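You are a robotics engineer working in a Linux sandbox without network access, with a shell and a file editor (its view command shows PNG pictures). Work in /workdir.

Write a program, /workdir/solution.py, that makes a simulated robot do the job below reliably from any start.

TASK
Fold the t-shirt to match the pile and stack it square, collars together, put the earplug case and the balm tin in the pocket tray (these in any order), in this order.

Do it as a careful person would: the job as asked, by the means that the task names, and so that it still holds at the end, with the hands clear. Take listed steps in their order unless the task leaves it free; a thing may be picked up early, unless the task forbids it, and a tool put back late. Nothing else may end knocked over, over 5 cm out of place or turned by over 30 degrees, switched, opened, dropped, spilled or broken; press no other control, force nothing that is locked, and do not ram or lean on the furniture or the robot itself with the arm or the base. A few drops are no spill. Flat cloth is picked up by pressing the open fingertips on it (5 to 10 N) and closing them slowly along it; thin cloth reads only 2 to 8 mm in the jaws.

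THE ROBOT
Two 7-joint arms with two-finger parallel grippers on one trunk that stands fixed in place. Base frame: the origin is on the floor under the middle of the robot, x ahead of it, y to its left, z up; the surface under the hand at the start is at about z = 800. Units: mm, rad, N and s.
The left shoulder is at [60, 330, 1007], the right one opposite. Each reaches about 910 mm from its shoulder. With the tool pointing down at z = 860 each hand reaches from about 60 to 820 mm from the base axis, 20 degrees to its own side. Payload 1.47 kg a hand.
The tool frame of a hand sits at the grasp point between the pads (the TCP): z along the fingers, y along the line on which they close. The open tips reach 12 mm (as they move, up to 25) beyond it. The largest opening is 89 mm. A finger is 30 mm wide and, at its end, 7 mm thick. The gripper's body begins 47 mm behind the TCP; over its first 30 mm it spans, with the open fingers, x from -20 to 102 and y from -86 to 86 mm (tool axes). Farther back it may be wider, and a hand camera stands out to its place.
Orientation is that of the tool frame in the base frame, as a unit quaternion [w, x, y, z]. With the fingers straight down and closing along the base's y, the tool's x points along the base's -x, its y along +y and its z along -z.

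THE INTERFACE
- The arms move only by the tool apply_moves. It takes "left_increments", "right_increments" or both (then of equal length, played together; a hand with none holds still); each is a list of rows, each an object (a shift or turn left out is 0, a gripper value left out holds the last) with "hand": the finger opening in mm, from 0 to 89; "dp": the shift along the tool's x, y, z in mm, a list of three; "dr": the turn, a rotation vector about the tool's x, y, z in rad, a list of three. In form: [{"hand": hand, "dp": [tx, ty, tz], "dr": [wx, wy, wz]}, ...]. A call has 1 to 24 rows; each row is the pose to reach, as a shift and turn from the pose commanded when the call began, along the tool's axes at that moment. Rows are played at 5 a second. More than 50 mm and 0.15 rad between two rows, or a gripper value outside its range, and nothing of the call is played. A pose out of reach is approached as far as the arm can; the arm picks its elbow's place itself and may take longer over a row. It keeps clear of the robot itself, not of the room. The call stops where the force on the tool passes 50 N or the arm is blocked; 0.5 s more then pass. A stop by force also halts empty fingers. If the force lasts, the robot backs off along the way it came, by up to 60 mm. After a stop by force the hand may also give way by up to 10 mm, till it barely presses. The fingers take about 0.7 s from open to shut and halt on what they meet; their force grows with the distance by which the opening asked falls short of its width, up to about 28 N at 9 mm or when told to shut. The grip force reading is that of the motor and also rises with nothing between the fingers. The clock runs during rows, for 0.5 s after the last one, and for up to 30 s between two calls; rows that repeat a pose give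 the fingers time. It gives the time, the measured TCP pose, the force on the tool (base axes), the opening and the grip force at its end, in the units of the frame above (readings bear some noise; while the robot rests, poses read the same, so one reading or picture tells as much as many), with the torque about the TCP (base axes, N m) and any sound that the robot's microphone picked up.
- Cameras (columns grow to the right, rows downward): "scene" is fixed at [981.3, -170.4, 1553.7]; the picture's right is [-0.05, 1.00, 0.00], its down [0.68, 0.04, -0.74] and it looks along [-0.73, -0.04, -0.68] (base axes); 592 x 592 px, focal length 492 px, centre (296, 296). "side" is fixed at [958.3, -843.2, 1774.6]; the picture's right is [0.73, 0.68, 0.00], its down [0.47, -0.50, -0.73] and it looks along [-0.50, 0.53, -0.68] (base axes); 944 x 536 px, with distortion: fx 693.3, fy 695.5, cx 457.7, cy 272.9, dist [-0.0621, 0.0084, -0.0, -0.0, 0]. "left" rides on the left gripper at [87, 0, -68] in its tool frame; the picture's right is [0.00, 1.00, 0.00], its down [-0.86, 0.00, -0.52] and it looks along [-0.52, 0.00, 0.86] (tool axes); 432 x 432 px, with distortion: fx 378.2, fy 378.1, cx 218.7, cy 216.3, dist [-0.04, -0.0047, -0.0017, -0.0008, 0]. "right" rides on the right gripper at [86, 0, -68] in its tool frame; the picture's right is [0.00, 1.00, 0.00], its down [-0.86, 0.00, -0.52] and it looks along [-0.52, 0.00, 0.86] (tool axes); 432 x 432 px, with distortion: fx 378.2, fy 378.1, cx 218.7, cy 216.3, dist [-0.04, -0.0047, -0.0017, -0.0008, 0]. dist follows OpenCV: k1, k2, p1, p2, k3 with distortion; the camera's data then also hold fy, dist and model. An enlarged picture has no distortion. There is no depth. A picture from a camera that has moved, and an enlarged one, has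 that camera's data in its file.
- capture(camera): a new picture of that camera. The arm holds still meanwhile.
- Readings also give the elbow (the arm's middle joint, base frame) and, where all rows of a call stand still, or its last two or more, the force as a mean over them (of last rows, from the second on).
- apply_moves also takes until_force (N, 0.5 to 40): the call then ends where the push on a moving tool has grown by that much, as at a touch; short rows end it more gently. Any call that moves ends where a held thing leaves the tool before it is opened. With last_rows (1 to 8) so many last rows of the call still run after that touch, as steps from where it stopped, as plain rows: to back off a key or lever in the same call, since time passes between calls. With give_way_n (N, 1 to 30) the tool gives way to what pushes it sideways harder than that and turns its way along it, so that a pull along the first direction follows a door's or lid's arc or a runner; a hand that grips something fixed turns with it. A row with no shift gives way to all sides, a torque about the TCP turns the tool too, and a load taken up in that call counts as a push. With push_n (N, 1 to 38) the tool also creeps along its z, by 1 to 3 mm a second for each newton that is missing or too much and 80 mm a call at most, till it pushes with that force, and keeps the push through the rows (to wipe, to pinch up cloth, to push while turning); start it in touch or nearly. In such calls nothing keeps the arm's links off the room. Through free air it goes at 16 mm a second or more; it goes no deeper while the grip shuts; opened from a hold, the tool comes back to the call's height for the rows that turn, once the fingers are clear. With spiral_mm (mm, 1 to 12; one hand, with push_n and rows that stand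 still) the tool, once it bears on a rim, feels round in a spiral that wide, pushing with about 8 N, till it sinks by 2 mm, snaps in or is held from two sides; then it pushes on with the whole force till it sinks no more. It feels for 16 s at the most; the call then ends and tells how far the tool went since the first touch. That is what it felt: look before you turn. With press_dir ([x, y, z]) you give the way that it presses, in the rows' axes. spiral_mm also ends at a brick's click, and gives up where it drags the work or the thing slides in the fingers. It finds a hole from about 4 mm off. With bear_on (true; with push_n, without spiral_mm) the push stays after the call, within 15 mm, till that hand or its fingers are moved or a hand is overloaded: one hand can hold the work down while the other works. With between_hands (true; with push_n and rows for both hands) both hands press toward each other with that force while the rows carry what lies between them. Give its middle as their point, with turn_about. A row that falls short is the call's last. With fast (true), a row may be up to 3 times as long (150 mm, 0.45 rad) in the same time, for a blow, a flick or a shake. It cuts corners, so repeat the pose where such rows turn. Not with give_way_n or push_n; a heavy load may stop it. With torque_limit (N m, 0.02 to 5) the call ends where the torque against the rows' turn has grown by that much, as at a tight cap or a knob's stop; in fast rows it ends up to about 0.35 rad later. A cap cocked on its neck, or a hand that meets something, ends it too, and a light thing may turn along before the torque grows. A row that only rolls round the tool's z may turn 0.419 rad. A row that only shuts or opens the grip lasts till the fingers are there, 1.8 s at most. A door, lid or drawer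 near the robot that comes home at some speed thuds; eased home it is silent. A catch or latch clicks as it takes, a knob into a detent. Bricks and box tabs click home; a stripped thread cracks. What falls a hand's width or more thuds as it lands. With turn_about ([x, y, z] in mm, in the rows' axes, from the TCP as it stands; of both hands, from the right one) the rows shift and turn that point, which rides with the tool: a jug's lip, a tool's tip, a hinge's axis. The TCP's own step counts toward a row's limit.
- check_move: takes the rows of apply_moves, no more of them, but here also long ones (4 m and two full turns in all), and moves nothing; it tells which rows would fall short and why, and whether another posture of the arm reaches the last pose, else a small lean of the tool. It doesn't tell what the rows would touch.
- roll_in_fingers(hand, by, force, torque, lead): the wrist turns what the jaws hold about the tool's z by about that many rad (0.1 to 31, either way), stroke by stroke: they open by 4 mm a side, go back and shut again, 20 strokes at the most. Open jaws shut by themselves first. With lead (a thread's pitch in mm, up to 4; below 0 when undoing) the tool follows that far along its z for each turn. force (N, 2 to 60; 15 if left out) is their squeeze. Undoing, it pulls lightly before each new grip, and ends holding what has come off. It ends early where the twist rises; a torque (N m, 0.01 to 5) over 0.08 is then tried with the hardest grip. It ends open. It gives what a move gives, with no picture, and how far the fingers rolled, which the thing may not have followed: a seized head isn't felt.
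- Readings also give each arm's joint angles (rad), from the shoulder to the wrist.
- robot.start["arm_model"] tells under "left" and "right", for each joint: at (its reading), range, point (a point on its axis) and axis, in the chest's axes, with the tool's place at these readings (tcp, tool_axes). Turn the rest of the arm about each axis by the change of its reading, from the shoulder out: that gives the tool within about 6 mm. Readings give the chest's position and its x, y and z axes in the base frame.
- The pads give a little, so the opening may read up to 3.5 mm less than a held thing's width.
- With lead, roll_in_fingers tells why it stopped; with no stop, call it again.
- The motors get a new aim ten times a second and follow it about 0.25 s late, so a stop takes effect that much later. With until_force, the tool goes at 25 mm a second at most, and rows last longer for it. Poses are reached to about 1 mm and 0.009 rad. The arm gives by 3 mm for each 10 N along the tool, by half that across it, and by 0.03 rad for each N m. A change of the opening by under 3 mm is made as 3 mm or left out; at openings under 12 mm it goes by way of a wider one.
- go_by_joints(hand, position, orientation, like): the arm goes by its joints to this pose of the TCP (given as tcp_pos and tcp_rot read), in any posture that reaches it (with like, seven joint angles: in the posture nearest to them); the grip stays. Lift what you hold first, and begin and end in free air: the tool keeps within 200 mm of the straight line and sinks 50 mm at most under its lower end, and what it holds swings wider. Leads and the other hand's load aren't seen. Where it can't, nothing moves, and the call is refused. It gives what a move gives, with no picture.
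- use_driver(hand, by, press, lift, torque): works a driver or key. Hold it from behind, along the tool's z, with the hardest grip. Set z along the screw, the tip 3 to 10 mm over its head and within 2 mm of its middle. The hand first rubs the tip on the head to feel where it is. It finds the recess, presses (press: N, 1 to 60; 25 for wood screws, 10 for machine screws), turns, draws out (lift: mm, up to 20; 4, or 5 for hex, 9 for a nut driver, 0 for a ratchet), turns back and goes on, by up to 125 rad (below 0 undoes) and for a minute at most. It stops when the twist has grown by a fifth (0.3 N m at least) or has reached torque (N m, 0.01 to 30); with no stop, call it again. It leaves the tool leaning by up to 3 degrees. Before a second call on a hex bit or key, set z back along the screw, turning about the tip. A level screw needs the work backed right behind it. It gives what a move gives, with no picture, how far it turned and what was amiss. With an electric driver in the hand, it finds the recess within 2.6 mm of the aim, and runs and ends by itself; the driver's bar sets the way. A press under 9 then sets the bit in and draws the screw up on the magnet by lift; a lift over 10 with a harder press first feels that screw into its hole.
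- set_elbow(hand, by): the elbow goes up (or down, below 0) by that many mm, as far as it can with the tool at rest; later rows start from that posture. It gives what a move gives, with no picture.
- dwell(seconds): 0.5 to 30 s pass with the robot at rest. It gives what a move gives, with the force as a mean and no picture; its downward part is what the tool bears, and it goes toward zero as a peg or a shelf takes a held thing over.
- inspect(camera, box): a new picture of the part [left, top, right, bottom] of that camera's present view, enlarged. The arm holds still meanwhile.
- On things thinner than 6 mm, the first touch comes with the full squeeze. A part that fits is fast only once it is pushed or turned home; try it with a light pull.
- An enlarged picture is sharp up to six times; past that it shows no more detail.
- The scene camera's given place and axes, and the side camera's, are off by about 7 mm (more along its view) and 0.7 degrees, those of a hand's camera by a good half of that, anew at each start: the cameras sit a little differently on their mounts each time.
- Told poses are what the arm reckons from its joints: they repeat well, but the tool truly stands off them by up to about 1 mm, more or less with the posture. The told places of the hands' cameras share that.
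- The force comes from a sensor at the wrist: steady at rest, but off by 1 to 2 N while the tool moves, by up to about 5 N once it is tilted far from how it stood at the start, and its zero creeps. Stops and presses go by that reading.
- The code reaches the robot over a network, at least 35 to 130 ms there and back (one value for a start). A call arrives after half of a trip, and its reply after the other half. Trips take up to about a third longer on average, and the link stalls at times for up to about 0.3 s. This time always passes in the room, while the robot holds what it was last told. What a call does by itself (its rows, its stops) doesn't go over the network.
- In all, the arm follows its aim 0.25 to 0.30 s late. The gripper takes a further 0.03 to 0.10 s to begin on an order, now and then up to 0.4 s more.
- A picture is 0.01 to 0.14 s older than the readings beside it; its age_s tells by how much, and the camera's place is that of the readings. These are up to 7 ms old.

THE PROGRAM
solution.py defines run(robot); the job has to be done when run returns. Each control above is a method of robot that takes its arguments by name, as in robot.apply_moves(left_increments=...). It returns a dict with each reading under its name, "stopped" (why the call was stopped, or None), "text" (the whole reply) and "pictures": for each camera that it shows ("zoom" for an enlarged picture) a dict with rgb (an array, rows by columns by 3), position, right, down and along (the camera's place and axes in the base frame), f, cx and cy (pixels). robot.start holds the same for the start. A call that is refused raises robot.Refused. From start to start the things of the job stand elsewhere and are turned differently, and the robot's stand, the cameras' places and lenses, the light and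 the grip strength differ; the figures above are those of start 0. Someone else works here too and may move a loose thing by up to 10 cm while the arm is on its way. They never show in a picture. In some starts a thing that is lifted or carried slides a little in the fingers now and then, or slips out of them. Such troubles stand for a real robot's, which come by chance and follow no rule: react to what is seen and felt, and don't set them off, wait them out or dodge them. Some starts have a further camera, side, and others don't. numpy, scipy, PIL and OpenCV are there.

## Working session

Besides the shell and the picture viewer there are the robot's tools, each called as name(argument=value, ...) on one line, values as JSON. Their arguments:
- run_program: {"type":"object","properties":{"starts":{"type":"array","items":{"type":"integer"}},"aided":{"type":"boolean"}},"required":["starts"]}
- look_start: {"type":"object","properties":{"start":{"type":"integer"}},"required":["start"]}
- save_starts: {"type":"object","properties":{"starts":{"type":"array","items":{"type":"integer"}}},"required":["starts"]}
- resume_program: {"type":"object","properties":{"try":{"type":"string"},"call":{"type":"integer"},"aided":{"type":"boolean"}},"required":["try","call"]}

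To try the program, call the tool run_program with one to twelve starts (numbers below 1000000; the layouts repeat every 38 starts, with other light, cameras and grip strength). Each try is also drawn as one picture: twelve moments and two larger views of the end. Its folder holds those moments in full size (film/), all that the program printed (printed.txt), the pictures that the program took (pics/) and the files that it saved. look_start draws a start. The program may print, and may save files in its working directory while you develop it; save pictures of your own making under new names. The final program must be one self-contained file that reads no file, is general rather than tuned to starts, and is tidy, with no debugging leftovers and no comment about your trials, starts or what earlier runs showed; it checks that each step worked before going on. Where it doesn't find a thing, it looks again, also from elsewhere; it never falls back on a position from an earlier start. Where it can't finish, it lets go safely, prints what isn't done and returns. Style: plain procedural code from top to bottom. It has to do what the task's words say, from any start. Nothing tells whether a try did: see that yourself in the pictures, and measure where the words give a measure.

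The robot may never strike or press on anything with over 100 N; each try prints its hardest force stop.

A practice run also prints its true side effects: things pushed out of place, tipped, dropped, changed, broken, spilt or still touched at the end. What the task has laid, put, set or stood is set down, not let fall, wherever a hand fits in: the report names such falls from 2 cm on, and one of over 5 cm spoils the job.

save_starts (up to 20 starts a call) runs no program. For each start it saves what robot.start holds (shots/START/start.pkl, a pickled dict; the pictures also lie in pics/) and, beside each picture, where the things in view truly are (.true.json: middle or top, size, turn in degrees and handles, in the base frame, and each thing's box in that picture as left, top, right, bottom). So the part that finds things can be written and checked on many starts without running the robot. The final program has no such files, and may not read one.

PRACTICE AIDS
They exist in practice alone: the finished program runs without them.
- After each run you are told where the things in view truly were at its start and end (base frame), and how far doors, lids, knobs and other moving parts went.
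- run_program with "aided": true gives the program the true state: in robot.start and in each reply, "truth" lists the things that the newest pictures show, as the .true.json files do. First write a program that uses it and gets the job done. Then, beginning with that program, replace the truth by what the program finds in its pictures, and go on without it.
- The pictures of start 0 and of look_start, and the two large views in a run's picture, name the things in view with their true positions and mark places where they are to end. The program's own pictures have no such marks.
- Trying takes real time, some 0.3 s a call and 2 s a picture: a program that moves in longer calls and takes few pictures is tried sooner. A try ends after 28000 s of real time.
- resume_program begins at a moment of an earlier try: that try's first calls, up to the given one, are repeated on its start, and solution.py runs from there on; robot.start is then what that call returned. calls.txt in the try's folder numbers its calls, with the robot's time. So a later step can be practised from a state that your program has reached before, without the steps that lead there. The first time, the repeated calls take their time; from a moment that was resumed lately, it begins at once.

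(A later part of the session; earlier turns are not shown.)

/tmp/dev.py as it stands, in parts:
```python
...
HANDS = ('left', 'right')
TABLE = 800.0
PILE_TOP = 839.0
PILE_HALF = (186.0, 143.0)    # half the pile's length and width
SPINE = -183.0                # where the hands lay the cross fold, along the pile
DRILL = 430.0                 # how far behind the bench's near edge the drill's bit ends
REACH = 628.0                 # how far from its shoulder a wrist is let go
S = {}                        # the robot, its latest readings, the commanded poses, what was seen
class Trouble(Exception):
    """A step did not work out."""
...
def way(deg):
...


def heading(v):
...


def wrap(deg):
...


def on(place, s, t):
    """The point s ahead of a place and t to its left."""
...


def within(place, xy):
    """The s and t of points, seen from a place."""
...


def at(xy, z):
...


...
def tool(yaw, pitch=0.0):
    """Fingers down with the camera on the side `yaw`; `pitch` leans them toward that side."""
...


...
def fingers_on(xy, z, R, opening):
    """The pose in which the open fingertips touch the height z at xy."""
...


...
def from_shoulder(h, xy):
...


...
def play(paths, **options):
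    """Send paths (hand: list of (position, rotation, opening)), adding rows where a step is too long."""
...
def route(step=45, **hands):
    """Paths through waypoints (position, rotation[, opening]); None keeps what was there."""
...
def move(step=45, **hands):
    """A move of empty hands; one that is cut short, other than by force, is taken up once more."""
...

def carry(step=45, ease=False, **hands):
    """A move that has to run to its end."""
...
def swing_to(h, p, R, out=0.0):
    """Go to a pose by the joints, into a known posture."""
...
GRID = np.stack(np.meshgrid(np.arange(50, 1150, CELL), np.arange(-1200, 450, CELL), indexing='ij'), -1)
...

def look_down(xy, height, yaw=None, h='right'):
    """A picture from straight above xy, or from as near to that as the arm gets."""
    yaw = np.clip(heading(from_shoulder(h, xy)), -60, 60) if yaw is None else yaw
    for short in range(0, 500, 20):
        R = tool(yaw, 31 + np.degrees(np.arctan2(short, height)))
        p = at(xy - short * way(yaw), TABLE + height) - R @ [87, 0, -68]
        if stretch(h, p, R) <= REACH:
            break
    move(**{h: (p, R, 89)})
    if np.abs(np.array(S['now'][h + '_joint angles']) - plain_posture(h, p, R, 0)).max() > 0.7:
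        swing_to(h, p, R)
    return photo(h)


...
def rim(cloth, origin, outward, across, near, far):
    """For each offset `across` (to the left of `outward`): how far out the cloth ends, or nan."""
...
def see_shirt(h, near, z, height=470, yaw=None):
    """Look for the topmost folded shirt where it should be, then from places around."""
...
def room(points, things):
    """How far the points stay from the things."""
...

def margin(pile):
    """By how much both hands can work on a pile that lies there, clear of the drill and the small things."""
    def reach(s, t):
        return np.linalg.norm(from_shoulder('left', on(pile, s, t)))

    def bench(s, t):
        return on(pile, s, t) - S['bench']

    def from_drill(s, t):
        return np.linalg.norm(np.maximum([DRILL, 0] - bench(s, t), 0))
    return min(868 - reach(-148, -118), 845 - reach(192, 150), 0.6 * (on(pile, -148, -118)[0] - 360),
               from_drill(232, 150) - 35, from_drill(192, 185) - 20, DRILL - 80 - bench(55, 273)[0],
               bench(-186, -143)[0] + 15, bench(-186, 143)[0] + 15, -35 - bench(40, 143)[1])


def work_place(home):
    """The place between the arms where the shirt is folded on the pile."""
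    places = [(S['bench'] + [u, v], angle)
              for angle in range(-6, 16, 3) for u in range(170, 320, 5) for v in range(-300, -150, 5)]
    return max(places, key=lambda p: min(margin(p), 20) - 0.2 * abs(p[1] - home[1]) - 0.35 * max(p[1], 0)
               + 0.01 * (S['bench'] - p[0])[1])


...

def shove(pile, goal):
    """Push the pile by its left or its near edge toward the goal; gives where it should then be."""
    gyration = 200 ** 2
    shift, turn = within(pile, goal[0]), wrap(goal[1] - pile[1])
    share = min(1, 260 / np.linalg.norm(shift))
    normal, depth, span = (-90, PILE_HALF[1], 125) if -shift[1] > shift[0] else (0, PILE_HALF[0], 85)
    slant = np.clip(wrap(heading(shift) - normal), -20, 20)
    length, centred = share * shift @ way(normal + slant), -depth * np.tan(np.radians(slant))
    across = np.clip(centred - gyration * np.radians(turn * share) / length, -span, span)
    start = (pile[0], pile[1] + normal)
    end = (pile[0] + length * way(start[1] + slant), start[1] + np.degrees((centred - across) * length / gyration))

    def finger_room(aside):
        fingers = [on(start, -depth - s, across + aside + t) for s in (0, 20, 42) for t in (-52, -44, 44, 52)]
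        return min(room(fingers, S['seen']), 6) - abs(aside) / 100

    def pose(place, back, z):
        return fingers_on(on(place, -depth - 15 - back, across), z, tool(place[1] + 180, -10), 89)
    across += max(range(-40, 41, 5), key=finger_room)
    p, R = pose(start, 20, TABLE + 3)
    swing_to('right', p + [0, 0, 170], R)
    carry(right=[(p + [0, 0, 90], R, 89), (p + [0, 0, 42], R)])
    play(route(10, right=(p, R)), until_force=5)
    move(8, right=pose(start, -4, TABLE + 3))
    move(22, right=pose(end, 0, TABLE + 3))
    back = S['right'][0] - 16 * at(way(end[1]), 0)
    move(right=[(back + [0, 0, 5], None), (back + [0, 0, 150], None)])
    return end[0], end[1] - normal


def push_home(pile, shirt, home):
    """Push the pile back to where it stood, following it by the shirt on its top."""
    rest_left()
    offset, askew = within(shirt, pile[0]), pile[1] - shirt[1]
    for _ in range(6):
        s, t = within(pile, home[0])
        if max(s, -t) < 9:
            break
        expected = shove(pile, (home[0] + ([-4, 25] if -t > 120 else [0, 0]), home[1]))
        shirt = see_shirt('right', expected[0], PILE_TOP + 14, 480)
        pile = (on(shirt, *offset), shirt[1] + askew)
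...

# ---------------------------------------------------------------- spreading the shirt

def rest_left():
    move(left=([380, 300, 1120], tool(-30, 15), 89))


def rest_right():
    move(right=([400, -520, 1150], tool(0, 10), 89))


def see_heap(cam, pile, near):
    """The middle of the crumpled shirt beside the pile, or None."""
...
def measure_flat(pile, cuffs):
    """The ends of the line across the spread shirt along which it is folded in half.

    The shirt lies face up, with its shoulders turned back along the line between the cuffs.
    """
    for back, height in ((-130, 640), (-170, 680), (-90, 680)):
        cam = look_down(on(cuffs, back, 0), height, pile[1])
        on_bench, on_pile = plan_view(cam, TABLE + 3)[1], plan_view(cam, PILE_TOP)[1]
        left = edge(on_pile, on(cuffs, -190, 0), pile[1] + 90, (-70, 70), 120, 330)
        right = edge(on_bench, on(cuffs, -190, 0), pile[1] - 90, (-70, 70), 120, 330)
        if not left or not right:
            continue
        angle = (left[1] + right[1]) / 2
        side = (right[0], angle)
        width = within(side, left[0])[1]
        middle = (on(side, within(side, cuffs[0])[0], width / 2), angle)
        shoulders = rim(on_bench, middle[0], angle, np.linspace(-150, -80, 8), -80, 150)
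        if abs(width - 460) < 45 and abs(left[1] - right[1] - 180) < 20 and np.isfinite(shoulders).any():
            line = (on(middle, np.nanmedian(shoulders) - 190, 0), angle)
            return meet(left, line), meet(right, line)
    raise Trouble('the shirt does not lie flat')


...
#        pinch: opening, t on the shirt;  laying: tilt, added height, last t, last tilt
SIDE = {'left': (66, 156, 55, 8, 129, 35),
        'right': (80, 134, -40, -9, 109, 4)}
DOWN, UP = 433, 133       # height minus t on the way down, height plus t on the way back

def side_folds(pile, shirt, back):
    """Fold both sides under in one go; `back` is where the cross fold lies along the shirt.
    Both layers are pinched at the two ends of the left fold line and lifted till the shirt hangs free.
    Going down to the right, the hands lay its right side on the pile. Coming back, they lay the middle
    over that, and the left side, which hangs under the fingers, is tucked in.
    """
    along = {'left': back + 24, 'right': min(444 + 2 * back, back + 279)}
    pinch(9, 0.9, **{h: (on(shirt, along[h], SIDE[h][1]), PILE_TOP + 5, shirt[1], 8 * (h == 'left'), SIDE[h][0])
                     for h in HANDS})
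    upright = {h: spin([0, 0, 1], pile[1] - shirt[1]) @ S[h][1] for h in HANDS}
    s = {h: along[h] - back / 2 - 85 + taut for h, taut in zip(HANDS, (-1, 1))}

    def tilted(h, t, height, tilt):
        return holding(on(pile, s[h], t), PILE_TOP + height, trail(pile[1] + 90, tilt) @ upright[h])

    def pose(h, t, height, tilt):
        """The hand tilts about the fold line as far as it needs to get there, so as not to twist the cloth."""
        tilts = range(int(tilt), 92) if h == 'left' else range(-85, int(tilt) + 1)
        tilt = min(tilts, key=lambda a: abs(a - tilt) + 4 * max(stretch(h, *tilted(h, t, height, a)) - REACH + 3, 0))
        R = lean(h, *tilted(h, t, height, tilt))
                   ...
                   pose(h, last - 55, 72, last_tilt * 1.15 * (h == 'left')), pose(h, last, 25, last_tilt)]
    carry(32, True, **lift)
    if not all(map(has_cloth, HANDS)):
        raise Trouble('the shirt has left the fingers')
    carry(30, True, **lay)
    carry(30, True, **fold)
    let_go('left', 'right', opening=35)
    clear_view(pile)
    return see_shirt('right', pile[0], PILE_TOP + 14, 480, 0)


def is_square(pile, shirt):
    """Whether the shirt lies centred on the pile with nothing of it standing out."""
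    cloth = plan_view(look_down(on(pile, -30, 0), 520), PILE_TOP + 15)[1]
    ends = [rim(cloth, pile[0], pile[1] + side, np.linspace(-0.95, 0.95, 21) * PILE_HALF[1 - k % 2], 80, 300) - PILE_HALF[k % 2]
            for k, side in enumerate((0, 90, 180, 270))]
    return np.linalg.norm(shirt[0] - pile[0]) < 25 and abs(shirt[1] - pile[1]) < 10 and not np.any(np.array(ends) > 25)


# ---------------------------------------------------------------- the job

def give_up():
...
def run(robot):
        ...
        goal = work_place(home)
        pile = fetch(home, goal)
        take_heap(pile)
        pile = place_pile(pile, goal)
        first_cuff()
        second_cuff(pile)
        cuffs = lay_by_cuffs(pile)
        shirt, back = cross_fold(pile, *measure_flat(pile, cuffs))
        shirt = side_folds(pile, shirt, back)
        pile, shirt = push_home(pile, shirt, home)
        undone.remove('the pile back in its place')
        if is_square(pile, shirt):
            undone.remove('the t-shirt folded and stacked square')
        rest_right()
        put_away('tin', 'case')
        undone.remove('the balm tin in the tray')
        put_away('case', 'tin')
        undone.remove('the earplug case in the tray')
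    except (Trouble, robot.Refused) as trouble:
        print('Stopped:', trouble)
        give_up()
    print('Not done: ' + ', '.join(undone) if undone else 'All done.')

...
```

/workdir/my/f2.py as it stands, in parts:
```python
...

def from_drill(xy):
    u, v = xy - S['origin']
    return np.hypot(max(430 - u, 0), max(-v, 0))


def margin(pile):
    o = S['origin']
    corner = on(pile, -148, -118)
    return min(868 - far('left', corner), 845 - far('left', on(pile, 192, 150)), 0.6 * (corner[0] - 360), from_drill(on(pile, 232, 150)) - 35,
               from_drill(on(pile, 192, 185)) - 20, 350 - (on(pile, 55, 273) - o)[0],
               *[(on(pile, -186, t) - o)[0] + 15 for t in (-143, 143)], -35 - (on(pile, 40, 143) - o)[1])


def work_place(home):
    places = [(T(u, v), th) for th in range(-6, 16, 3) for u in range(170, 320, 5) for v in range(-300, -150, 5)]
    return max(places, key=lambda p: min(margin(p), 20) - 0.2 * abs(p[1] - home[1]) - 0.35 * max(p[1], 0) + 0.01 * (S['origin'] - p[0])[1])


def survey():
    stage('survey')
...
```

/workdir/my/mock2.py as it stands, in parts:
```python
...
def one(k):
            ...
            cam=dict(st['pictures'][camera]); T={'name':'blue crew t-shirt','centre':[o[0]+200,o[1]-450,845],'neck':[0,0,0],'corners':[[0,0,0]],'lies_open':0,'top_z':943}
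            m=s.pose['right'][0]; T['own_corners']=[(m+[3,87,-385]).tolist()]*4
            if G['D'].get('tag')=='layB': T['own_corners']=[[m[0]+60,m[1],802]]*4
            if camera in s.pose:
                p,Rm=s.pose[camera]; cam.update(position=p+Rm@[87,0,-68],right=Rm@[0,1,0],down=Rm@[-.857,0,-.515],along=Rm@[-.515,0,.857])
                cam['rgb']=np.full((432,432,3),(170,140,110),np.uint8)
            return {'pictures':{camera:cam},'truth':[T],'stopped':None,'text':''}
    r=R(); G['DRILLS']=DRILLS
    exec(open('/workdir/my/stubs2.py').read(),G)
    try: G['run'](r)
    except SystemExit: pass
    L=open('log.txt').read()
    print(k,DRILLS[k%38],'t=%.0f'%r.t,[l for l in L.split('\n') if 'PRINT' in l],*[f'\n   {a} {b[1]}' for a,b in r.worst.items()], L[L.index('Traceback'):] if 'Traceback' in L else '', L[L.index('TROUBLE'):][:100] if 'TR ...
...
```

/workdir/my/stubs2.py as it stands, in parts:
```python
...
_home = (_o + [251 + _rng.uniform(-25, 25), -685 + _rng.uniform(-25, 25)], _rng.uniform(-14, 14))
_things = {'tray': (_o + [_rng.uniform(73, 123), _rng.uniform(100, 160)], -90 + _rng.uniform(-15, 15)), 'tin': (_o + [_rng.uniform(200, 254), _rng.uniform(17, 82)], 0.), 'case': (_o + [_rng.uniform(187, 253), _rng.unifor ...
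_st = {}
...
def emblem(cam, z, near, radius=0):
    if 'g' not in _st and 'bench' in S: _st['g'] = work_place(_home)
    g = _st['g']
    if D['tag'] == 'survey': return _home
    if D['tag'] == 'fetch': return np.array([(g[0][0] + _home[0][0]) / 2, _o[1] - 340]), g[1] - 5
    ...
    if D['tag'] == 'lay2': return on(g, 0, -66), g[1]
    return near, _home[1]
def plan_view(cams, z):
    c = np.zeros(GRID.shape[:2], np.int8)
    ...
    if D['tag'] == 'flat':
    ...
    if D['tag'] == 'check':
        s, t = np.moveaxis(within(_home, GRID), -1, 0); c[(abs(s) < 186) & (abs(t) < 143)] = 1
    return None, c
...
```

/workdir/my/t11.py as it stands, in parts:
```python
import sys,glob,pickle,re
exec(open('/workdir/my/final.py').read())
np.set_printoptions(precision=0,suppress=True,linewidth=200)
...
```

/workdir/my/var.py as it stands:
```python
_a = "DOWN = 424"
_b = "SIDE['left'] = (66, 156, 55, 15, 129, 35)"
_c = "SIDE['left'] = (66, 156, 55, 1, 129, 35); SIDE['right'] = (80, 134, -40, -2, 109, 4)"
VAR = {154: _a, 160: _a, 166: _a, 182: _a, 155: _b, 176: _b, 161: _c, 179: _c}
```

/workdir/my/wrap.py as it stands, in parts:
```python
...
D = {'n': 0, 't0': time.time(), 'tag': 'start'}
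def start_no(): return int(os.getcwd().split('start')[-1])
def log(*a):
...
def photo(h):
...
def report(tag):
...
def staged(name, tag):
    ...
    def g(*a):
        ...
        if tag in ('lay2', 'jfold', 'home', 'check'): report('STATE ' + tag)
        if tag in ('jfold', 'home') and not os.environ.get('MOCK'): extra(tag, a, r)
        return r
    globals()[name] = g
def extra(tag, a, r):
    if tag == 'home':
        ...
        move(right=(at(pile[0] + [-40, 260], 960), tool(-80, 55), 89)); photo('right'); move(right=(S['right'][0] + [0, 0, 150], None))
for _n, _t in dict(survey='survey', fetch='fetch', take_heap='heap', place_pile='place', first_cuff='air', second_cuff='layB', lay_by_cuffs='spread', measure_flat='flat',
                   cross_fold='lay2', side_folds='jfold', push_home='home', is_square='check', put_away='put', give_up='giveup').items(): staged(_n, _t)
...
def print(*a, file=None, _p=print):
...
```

View /tmp/a.png

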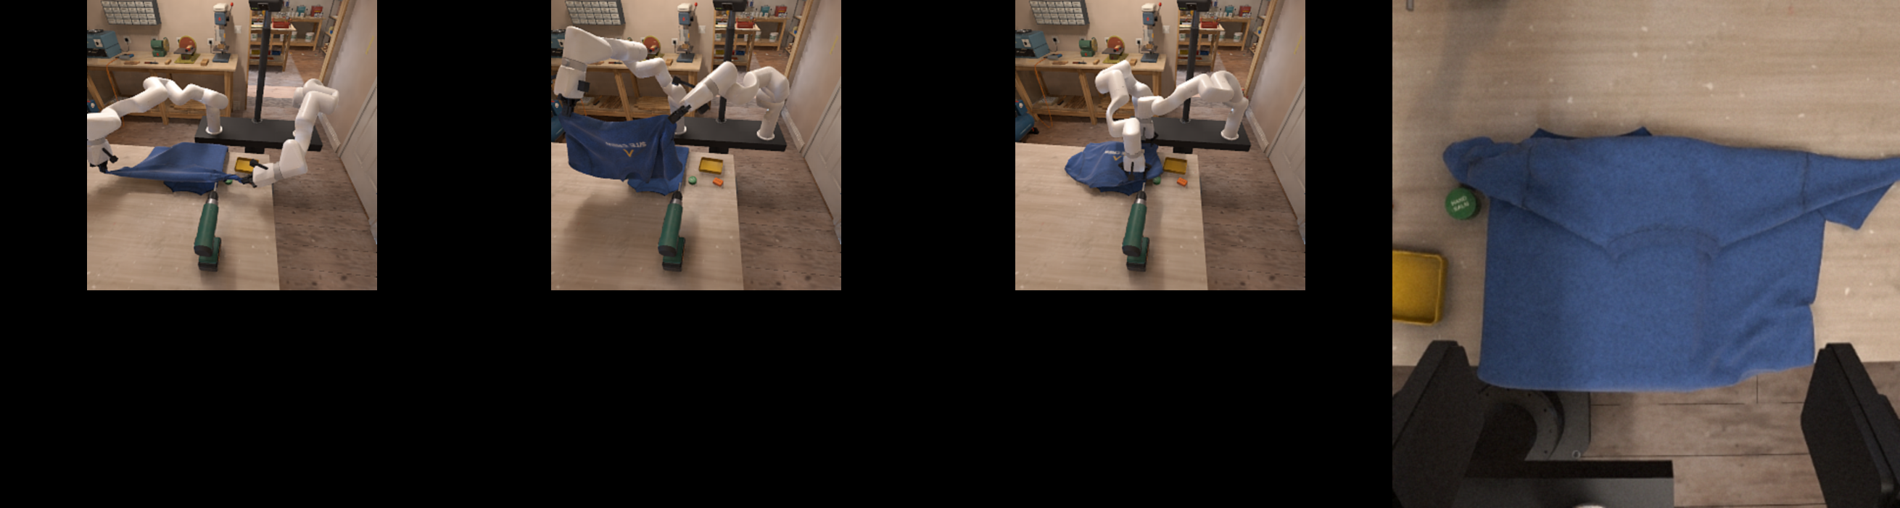

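```bash
cd /workdir; cat > my/t12.py <<'EOF'
import sys,glob,pickle,numpy as np
np.set_printoptions(precision=0,suppress=True,linewidth=200)
for run in sys.argv[1:]:
    P=[]
    for f in sorted(glob.glob(run+'/p*.pkl')):
        t=sorted([(x['centre'][2],*x['centre'][:2],x['yaw']) for x in pickle.load(open(f,'rb'))['truth'] or [] if 'folded' in x['name']])
        if len(t)==2: P.append((f.split('/')[-1].split('_')[1],np.array(t)[:,1:]))
    print(run.split('start')[1],'home',P[0][1][1],'steps',*[p[1]-P[0][1][1] for n,p in P if n in('jfold','home')],'lower',P[-1][1][0]-P[0][1][0])
EOF
python3 my/t12.py runs/021_start*
```

```text
152 home [ 510. -737.  -84.] steps [ 29. 456.  -5.] [ 21. 197.   0.] [12. 28.  1.] [9. 2. 0.] lower [10.  9.  0.]
154 home [ 461. -711.  -83.] steps [ 57. 413.   1.] [ 40. 160.   2.] [28. 22.  2.] [25. -4.  0.] lower [27.  4.  1.]
155 home [ 550. -710.  -85.] steps [ -3. 395.  -3.] [  6. 142.   1.] [ 3. 32.  1.] [2. 6. 1.] lower [ 3. 16.  3.]
158 home [ 504. -829.  -83.] steps [ 10. 492.  -8.] [  9. 235.  -2.] [ 4. 27.  1.] [1. 3. 0.] lower [ 3. 10.  1.]
160 home [ 575. -913.  -88.] steps [-48. 566.  -4.] [-23. 309.  -1.] [ 2. 48.  0.] [10.  3.  0.] lower [4. 9. 2.]
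161 home [ 600. -741.  -90.] steps [-52. 477.   0.] [-18. 221.   2.] [-3. 26.  1.] [-1.  1. -1.] lower [0. 6. 0.]
163 home [ 560. -896.  -76.] steps [-57. 537. -15.] [-30. 282.  -6.] [ 5. 32.  2.] [5. 3. 1.] lower [4. 6. 2.]
164 home [ 453. -727.  -85.] steps [ 66. 427.   2.] [ 37. 173.   2.] [18. 27.  1.] [15.  0.  0.] lower [16.  8.  2.]
166 home [ 511. -703. -100.] steps [ 15. 426.  12.] [  5. 168.   4.] [-4. 26.  0.] [-4.  2.  0.] lower [-2.  4.  2.]
176 home [ 557. -862.  -86.] steps [-41. 530.  -5.] [-22. 273.  -2.] [-1. 27.  0.] [4. 4. 0.] lower [ 3. 10.  2.]
179 home [ 442. -667.  -83.] steps [ 81. 388.   0.] [ 50. 139.   2.] [37. 21.  1.] lower [39. 31.  2.]
182 home [ 587. -822.  -85.] steps [-41. 547.  -6.] [-22. 291.  -2.] [ 0. 28.  2.] [-2.  4. -1.] lower [-3.  8. -1.]
```

```bash
cd /workdir; cp my/final.py my/final_021.py; python3 - <<'EOF'
s=open('my/final.py').read()
def rep(a,b):
    global s
    assert s.count(a)==1,(s.count(a),a)
    s=s.replace(a,b)
rep('''def look_down(xy, height, yaw=None, h='right'):
    """A picture from straight above xy, or from as near to that as the arm gets."""
    yaw = np.clip(heading(from_shoulder(h, xy)), -60, 60) if yaw is None else yaw
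    for short in range(0, 500, 20):''','''def look_down(xy, height, yaw=None, h='right', behind=0):
    """A picture of xy from above it, or from `behind` it, or from as near to that as the arm gets."""
    yaw = np.clip(heading(from_shoulder(h, xy)), -60, 60) if yaw is None else yaw
    for short in range(behind, 500, 20):''')
a=s.index('def margin(pile):'); b=s.index('def work_place')
s=s[:a]+'''def from_drill(xy):
    """How far a point stays before or to the right of the drill."""
    return np.linalg.norm(np.maximum(S['bench'] + [DRILL, 0] - xy, 0))


def margin(pile):
    """By how much both hands can work on a pile that lies there, clear of the drill and the small things."""
    def reach(s, t):
        return np.linalg.norm(from_shoulder('left', on(pile, s, t)))

    def bench(s, t):
        return on(pile, s, t) - S['bench']
    return min(868 - reach(-148, -118), 845 - reach(192, 150), 0.6 * (on(pile, -148, -118)[0] - 360),
               from_drill(on(pile, 232, 150)) - 35, from_drill(on(pile, 192, 185)) - 20,
               DRILL - 80 - bench(55, 273)[0], -35 - bench(40, 143)[1],
               bench(-186, -143)[0] + 15, bench(-186, 143)[0] + 15)


'''+s[b:]
a=s.index('def shove(pile, goal):'); b=s.index('# ---------------------------------------------------------------- spreading')
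s=s[:a]+'''def shove(pile, goal):
    """Push the pile by its left edge toward the goal; gives where it should then be.

    Friction takes it along within a narrow cone only, so a course beyond that is steered by turning it.
    """
    gyration, cone, depth = 200 ** 2, 12, PILE_HALF[1]
    start = (pile[0], pile[1] - 90)
    shift = within(start, goal[0])
    course = np.clip(heading(shift), -30, 30)
    length = shift @ way(course) / np.ceil(shift[0] / 295)
    most = np.degrees(100 * length / gyration)
    turn = np.clip(np.clip(goal[1] - pile[1], 2 * (course - cone), 2 * (course + cone)), -most, most)
    slant = np.clip(course - turn / 2, -cone, cone)
    stops = [(on(start, *k * length * way(slant + k * turn / 2)), start[1] + k * turn) for k in (1 / 3, 2 / 3, 1)]
    wanted = -depth * np.tan(np.radians(slant)) - gyration * np.radians(turn) / length

    def merit(spot):
        fingers = [on(start, -depth - s, spot + t) for s in (0, 20, 42) for t in (-52, -44, 44, 52)]
        drill = min(from_drill(on(start, -depth - s, spot + t)) for s, t in ((160, 30), (75, 86)))
        off = abs(spot - wanted)
        return min(room(fingers, S['seen']), 6) + min(drill, 30) - off / 100 - max(off - 40, 0) / 4
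    across = max(range(-120, 121, 5), key=merit)

    def pose(place, back):
        return fingers_on(on(place, -depth - 15 - back, across), TABLE + 3, tool(place[1] + 180, -10), 89)
    p, R = pose(start, 20)
    swing_to('right', p + [0, 0, 170], R)
    carry(right=[(p + [0, 0, 90], R, 89), (p + [0, 0, 42], R)])
    play(route(10, right=(p, R)), until_force=5)
    move(8, right=pose(start, -4))
    move(22, right=[pose(stop, 0) for stop in stops])
    back = S['right'][0] - 16 * at(way(stops[-1][1]), 0)
    move(right=[(back + [0, 0, 5], None), (back + [0, 0, 150], None)])
    return stops[-1][0], stops[-1][1] + 90


def push_home(pile, shirt, home):
    """Push the pile back to where it stood, following it by the shirt on its top."""
    rest_left()
    offset, askew = within(shirt, pile[0]) + [0, CREEP], pile[1] - shirt[1]
    for _ in range(5):
        if within(pile, home[0])[1] > -12:
            break
        expected = shove(pile, (on(home, 0, -3), home[1]))
        shirt = see_shirt('right', expected[0], PILE_TOP + 14, 480)
        pile = (on(shirt, *offset), shirt[1] + askew)
    if np.linalg.norm(pile[0] - home[0]) > 45 or abs(pile[1] - home[1]) > 25:
        raise Trouble('the pile is not back in its place')
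    return pile, shirt


'''+s[b:]
rep('''DRILL = 430.0 ''','''CREEP = 7.0                   # how far the shirt creeps to the right on the pile as that is pushed back
DRILL = 430.0 ''')
rep('''            line = (on(middle, np.nanmedian(shoulders) - 190, 0), angle)
''','''            line = (on(middle, np.nanmedian(shoulders) - 187, 0), angle)
            steps = np.arange(-30, 130.0)
            outline = rim(on_bench, line[0], angle - 90, steps, 150, 340)
            armpit = steps[np.argmin((outline < np.nanmedian(outline[:60]) + 14) | (steps < 50))]
            if abs(armpit - 84) < 30:
                line = (on(line, 0.7 * (armpit - 84), 0), angle)
''')
rep('''SIDE = {'left': (66, 156, 55, 8, 129, 35),
        'right': (80, 134, -40, -9, 109, 4)}
DOWN, UP = 433, 133 ''','''SIDE = {'left': (66, 154, 55, 1, 129, 35),
        'right': (80, 128, -40, -4, 110, 4)}
DOWN, UP = 433, 133 ''')
rep('''    s = {h: along[h] - back / 2 - 85 + taut for h, taut in zip(HANDS, (-1, 1))}
''','''    s = {h: along[h] - back / 2 - 79 + taut for h, taut in zip(HANDS, (-1, 1))}
    pile = (on(pile, 0, CREEP), pile[1])
''')
a=s.index('def is_square'); b=s.index('# ---------------------------------------------------------------- the job')
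s=s[:a]+'''def is_square(pile, shirt):
    """Whether the shirt lies centred on the pile with nothing of it standing out."""
    cloth = plan_view(look_down(on(pile, -25, -20), 600, pile[1] + 37, behind=200), PILE_TOP + 12)[1]
    for side, (depth, span) in zip((0, 90, 180, 270), (PILE_HALF, PILE_HALF[::-1]) * 2):
        if np.any(rim(cloth, pile[0], pile[1] + side, np.arange(-span, span, 5), 80, 300) > depth + 20):
            return False
    return np.linalg.norm(shirt[0] - pile[0]) < 25 and abs(shirt[1] - pile[1]) < 10


'''+s[b:]
open('my/final.py','w').write(s)
w=open('my/wrap.py').read()
a=w.index('def extra(tag'); b=w.index("for _n, _t in dict")
w=w[:a]+'''def corner_view(pile, tag):
    D['tag'] = tag; look_down(on(pile, -25, -20), 600, pile[1] + 37, behind=200); report('STATE ' + tag)
def extra(tag, a, r):
    if tag == 'home':
        pile = r[0]; corner_view(pile, 'before'); D['tag'] = 'low'
        move(right=(at(on(pile, -140, -120), 1000), tool(pile[1] + 90, 0), 89)); 
        move(right=(at(on(pile, -290, -110), 1000), tool(pile[1] + 5, 45), 89)); photo('right')
        R = tool(pile[1] + 90, 0); s, t, opening = PAT
        p, R = fingers_on(on(pile, s, t), PILE_TOP, R, opening)
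        move(right=[(p + [0, 0, 140], R, opening), (p + [0, 0, 70], R)])
        play(route(6, right=(p, R)), until_force=8); log('PAT height', S['right'][0][2] - p[2]); move(right=(p + [0, 0, 150], None))
PAT = (-125, -115, 89)
'''+w[b:]
w=w.replace("if tag in ('jfold', 'home') and not os.environ.get('MOCK'): extra","if tag in ('jfold', 'home'): extra")
open('my/wrap.py','w').write(w)
t=open('my/stubs2.py').read()
t=t.replace("    return near, _home[1]\n","    return on(_st['exp'], 0, -CREEP), _st['exp'][1]\n")+'''_sh = shove
def shove(pile, goal):
    _st['exp'] = _sh(pile, goal); log('PRINT shove', _st['exp'][0] - goal[0], '%.0f' % (_st['exp'][1] - goal[1])); return _st['exp']
'''
t=t.replace("_things = {","if start_no() >= 38: _home = (_o + [[226, 276][start_no() // 38 % 2], -660], [14, -14][start_no() // 38 % 2])\n_things = {")
open('my/stubs2.py','w').write(t)
EOF
echo "VAR = {}" > my/var.py; cat my/final.py my/wrap.py my/var.py > /tmp/dev.py; (python3 my/mock2.py /tmp/dev.py 2 12 27 1 8 9 11 20 23 31 > /tmp/a.txt &  python3 my/mock2.py /tmp/dev.py 78 103 76 77 46 47 49 40 82 65 > /tmp/b.txt; wait); cat /tmp/a.txt /tmp/b.txt | grep -v '^All done' | sed "s/'\[[0-9. ]*\] PRINT//g"
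```

```text
2 (687, -40) t=284 [ shove [ 38. 217.] -14',  shove [0. 0.] 0',  All done.'] 
   ('jfold', 'arms') 30 j7-fore2 at [ 349. -243.  920.] [ 589. -232.  914.] q [-0.5, 0.4, 0.8, 1.8, -0.3, 1.1, 0.2] 
   ('home', 'drill right') 26 at [ 543. -119.  907.]  
12 (687, -40) t=281 [ shove [ 38. 200.] -0',  shove [ 0. -0.] -0',  All done.'] 
   ('jfold', 'arms') 30 j7-fore2 at [ 349. -243.  920.] [ 589. -232.  914.] q [-0.5, 0.4, 0.8, 1.8, -0.3, 1.1, 0.2] 
   ('home', 'drill right') 26 at [ 543. -119.  907.]  
27 (687, 10) t=280 [ shove [ 27. 199.] 0',  shove [0. 0.] -0',  All done.'] 
   ('jfold', 'arms') 34 j7-fore2 at [ 349. -228.  920.] [ 589. -217.  914.] q [-0.5, 0.4, 0.8, 1.8, -0.3, 1.1, 0.3] 
   ('home', 'drill right') 34 at [578. -99. 817.]  
1 (737, -90) t=290 [ shove [ 14. 215.] 0',  shove [ 0. -0.] 0',  All done.'] 
   ('home', 'drill right') 28 at [ 573. -143.  907.]  
8 (837, -190) t=285 [ shove [-36. 247.] -0',  shove [ 0. -0.] 3',  All done.']  
9 (837, -40) t=290 [ shove [-37. 229.] -0',  shove [0. 0.] -0',  All done.']  
11 (787, -190) t=294 [ shove [-19. 254.] -0',  shove [0. 0.] -0',  All done.'] 
   ('jfold', 'arms') 32 j7-fore2 at [ 340. -282.  920.] [ 580. -308.  914.] q [-0.7, 0.3, 0.8, 1.9, -0.3, 1.0, 0.2] 
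   ('before', 'reach right') 651 at [  173. -1185.  1295.] 
   ('low', 'reach right') 640 at [  184. -1177.  1281.] 
   ('check', 'reach right') 651 at [  173. -1185.  1295.] 
   ('check', 'limit right') j1 -3.04 at [ 272. -894. 1231.]  
20 (737, -90) t=281 [ shove [ 20. 227.] -0',  shove [0. 0.] -0',  All done.'] 
   ('home', 'drill right') 28 at [ 573. -143.  907.]  
23 (687, -40) t=281 [ shove [ 27. 208.] 0',  shove [0. 0.] 0',  All done.'] 
   ('jfold', 'arms') 30 j7-fore2 at [ 349. -243.  920.] [ 589. -232.  914.] q [-0.5, 0.4, 0.8, 1.8, -0.3, 1.1, 0.2] 
   ('home', 'drill right') 26 at [ 543. -119.  907.]  
31 (687, -40) t=285 [ shove [ 22. 222.] -1',  shove [0. 0.] -0',  All done.'] 
   ('jfold', 'arms') 30 j7-fore2 at [ 349. -243.  920.] [ 589. -232.  914.] q [-0.5, 0.4, 0.8, 1.8, -0.3, 1.1, 0.2] 
   ('home', 'drill right') 29 at [ 538. -120.  907.]  
78 (687, -40) t=283 [ shove [ 44. 199.] -24',  shove [0. 0.] -5',  All done.'] 
   ('jfold', 'arms') 30 j7-fore2 at [ 349. -243.  920.] [ 589. -232.  914.] q [-0.5, 0.4, 0.8, 1.8, -0.3, 1.1, 0.2] 
   ('home', 'drill right') 24 at [ 548. -119.  907.]  
103 (687, 10) t=281 [ shove [ 44. 181.] -26',  shove [0. 0.] -5',  All done.'] 
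   ('jfold', 'arms') 34 j7-fore2 at [ 349. -228.  920.] [ 589. -217.  914.] q [-0.5, 0.4, 0.8, 1.8, -0.3, 1.1, 0.3] 
   ('home', 'drill right') 22 at [593. -96. 817.]  
Not done: the t-shirt folded and stacked square
76 (737, -40) t=283 [ shove [ 27. 191.] -9',  shove [-0.  0.] -11',  Not done: the t-shirt folded and stacked square']  
Not done: the t-shirt folded and stacked square
77 (737, -90) t=284 [ shove [ 27. 214.] -7',  shove [0. 0.] -11',  Not done: the t-shirt folded and stacked square']  
Not done: the t-shirt folded and stacked square
46 (837, -190) t=283 [ shove [-53. 246.] 14',  shove [0. 0.] 14',  Not done: the t-shirt folded and stacked square'] 
   ('check', 'limit right') j1 -3.02 at [ 340. -769. 1208.]  
Not done: the t-shirt folded and stacked square
47 (837, -40) t=290 [ shove [-38. 226.] 12',  shove [0. 0.] 11',  Not done: the t-shirt folded and stacked square']  
Not done: the t-shirt folded and stacked square
49 (787, -190) t=291 [ shove [-40. 241.] 9',  shove [0. 0.] 14',  Not done: the t-shirt folded and stacked square'] 
   ('jfold', 'arms') 32 j7-fore2 at [ 340. -282.  920.] [ 580. -308.  914.] q [-0.7, 0.3, 0.8, 1.9, -0.3, 1.0, 0.2]  
40 (687, -40) t=280 [ shove [ 20. 199.] 0',  shove [0. 0.] 0',  All done.'] 
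   ('jfold', 'arms') 30 j7-fore2 at [ 349. -243.  920.] [ 589. -232.  914.] q [-0.5, 0.4, 0.8, 1.8, -0.3, 1.1, 0.2] 
   ('home', 'drill right') 26 at [ 543. -119.  907.]  
Not done: the t-shirt folded and stacked square
82 (737, -140) t=292 [ shove [ 17. 226.] 0',  shove [0. 0.] -12',  Not done: the t-shirt folded and stacked square']  
65 (687, 10) t=273 [ shove [ 20. 181.] 0',  shove [0. 0.] 0',  All done.'] 
   ('survey', 'arms') 33 elbow-j7 at [ 330.  480. 1150.] [ 253.  156. 1097.] q [-0.3, -0.6, 1.3, 1.9, 0.2, 1.0, 0.8] 
   ('jfold', 'arms') 34 j7-fore2 at [ 349. -228.  920.] [ 589. -217.  914.] q [-0.5, 0.4, 0.8, 1.8, -0.3, 1.1, 0.3] 
   ('home', 'drill right') 25 at [588. -97. 817.]  
```

```bash
cd /workdir; python3 - <<'EOF'
s=open('my/final.py').read()
def rep(a,b):
    global s
    assert s.count(a)==1,(s.count(a),a)
    s=s.replace(a,b)
rep('''    pile = (on(pile, 0, CREEP), pile[1])
''','')
rep('''    return see_shirt('right', pile[0], PILE_TOP + 14, 480, 0)
''','''    return see_shirt('right', pile[0], PILE_TOP + 14, 480, 0)
''')
rep('''        shirt = side_folds(pile, shirt, back)
        pile, shirt = push_home(pile, shirt, home)
        undone.remove('the pile back in its place')
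        if is_square(pile, shirt):
            undone.remove('the t-shirt folded and stacked square')
        rest_right()
''','''        aim = (on(pile, 0, CREEP), pile[1])
        shirt = side_folds(aim, shirt, back)
        if is_square(aim, shirt):
            undone.remove('the t-shirt folded and stacked square')
        push_home(pile, shirt, home)
        undone.remove('the pile back in its place')
''')
rep('''        raise Trouble('the pile is not back in its place')
    return pile, shirt
''','''        raise Trouble('the pile is not back in its place')
    move(right=([400, -520, 1150], tool(0, 10), 89))
''')
rep('''    rest_left()
    offset''','''    move(left=([380, 300, 1120], tool(-30, 15), 89))
    offset''')
rep('''def rest_left():
    move(left=([380, 300, 1120], tool(-30, 15), 89))


def rest_right():
    move(right=([400, -520, 1150], tool(0, 10), 89))


''','')
rep("look_down(on(pile, -25, -20), 600, pile[1] + 37, behind=200)","look_down(on(pile, -25, -20), 580, pile[1] + 37, behind=200)")
open('my/final.py','w').write(s)
w=open('my/wrap.py').read()
w=w.replace("600, pile[1] + 37","580, pile[1] + 37").replace("    if tag == 'home':\n        pile = r[0];","    if tag == 'jfold':\n        pile = a[0];")
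w=w.replace('''        move(right=(at(on(pile, -140, -120), 1000), tool(pile[1] + 90, 0), 89)); 
        move(right=(at(on(pile, -290, -110), 1000), tool(pile[1] + 5, 45), 89)); photo('right')
        R = tool(pile[1] + 90, 0); s''','''        move(right=(at(on(pile, -120, -300), 950), tool(pile[1] + 90, 55), 89)); photo('right')
        R = tool(pile[1] + 90, 0); s''')
open('my/wrap.py','w').write(w)
t=open('my/stubs2.py').read()
t=t.replace("within(_home, GRID)","within(_st['g'], GRID)")
open('my/stubs2.py','w').write(t)
EOF
cat my/final.py my/wrap.py my/var.py > /tmp/dev.py; (python3 my/mock2.py /tmp/dev.py 2 27 1 8 9 11 3 5 > /tmp/a.txt &  python3 my/mock2.py /tmp/dev.py 6 7 10 14 24 30 46 49 > /tmp/b.txt; wait); cat /tmp/a.txt /tmp/b.txt | grep -v '^All done' | sed "s/'\[[0-9. ]*\] PRINT//g"
```

```text
2 (687, -40) t=271 [ shove [ 38. 217.] -14',  shove [0. 0.] 0',  All done.'] 
   ('jfold', 'arms') 30 j7-fore2 at [ 349. -243.  920.] [ 589. -232.  914.] q [-0.5, 0.4, 0.8, 1.8, -0.3, 1.1, 0.2] 
   ('home', 'drill right') 26 at [ 543. -119.  907.]  
27 (687, 10) t=269 [ shove [ 27. 199.] 0',  shove [0. 0.] -0',  All done.'] 
   ('jfold', 'arms') 34 j7-fore2 at [ 349. -228.  920.] [ 589. -217.  914.] q [-0.5, 0.4, 0.8, 1.8, -0.3, 1.1, 0.3] 
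   ('home', 'drill right') 34 at [578. -99. 817.]  
1 (737, -90) t=278 [ shove [ 14. 215.] 0',  shove [ 0. -0.] 0',  All done.'] 
   ('home', 'drill right') 28 at [ 573. -143.  907.]  
8 (837, -190) t=272 [ shove [-36. 247.] -0',  shove [ 0. -0.] 3',  All done.']  
9 (837, -40) t=278 [ shove [-37. 229.] -0',  shove [0. 0.] -0',  All done.']  
11 (787, -190) t=279 [ shove [-19. 254.] -0',  shove [0. 0.] -0',  All done.'] 
   ('jfold', 'arms') 32 j7-fore2 at [ 340. -282.  920.] [ 580. -308.  914.] q [-0.7, 0.3, 0.8, 1.9, -0.3, 1.0, 0.2]  
3 (787, 10) t=270 [ shove [  2. 201.] -0',  shove [0. 0.] -0',  All done.']  
5 (787, 10) t=268 [ shove [-16. 186.] 0',  shove [0. 0.] 0',  All done.']  
6 (737, -140) t=279 [ shove [  4. 243.] -0',  shove [-0.  0.] -0',  All done.']  
7 (787, -90) t=279 [ shove [-14. 219.] 0',  shove [0. 0.] 0',  All done.']  
10 (737, -190) t=283 [ shove [-15. 259.] -0',  shove [0. 0.] -0',  All done.']  
14 (737, 10) t=268 [ shove [  6. 197.] -0',  shove [ 0. -0.] -0',  All done.']  
24 (787, -140) t=279 [ shove [-14. 246.] -0',  shove [0. 0.] -0',  All done.']  
30 (837, -90) t=269 [ shove [-24. 243.] -0',  shove [0. 0.] 10',  All done.']  
46 (837, -190) t=270 [ shove [-53. 246.] 14',  shove [0. 0.] 14',  All done.']  
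49 (787, -190) t=278 [ shove [-40. 241.] 9',  shove [0. 0.] 14',  All done.'] 
   ('jfold', 'arms') 32 j7-fore2 at [ 340. -282.  920.] [ 580. -308.  914.] q [-0.7, 0.3, 0.8, 1.9, -0.3, 1.0, 0.2]  
```

```bash
cd /workdir; cat > my/var.py <<'EOF'
_a = "DOWN = 443"
VAR = {192: _a, 213: _a, 194: _a, 197: _a, 203: _a, 208: _a}
EOF
cat my/final.py my/wrap.py my/var.py > solution.py
```

```text
(no output)
```

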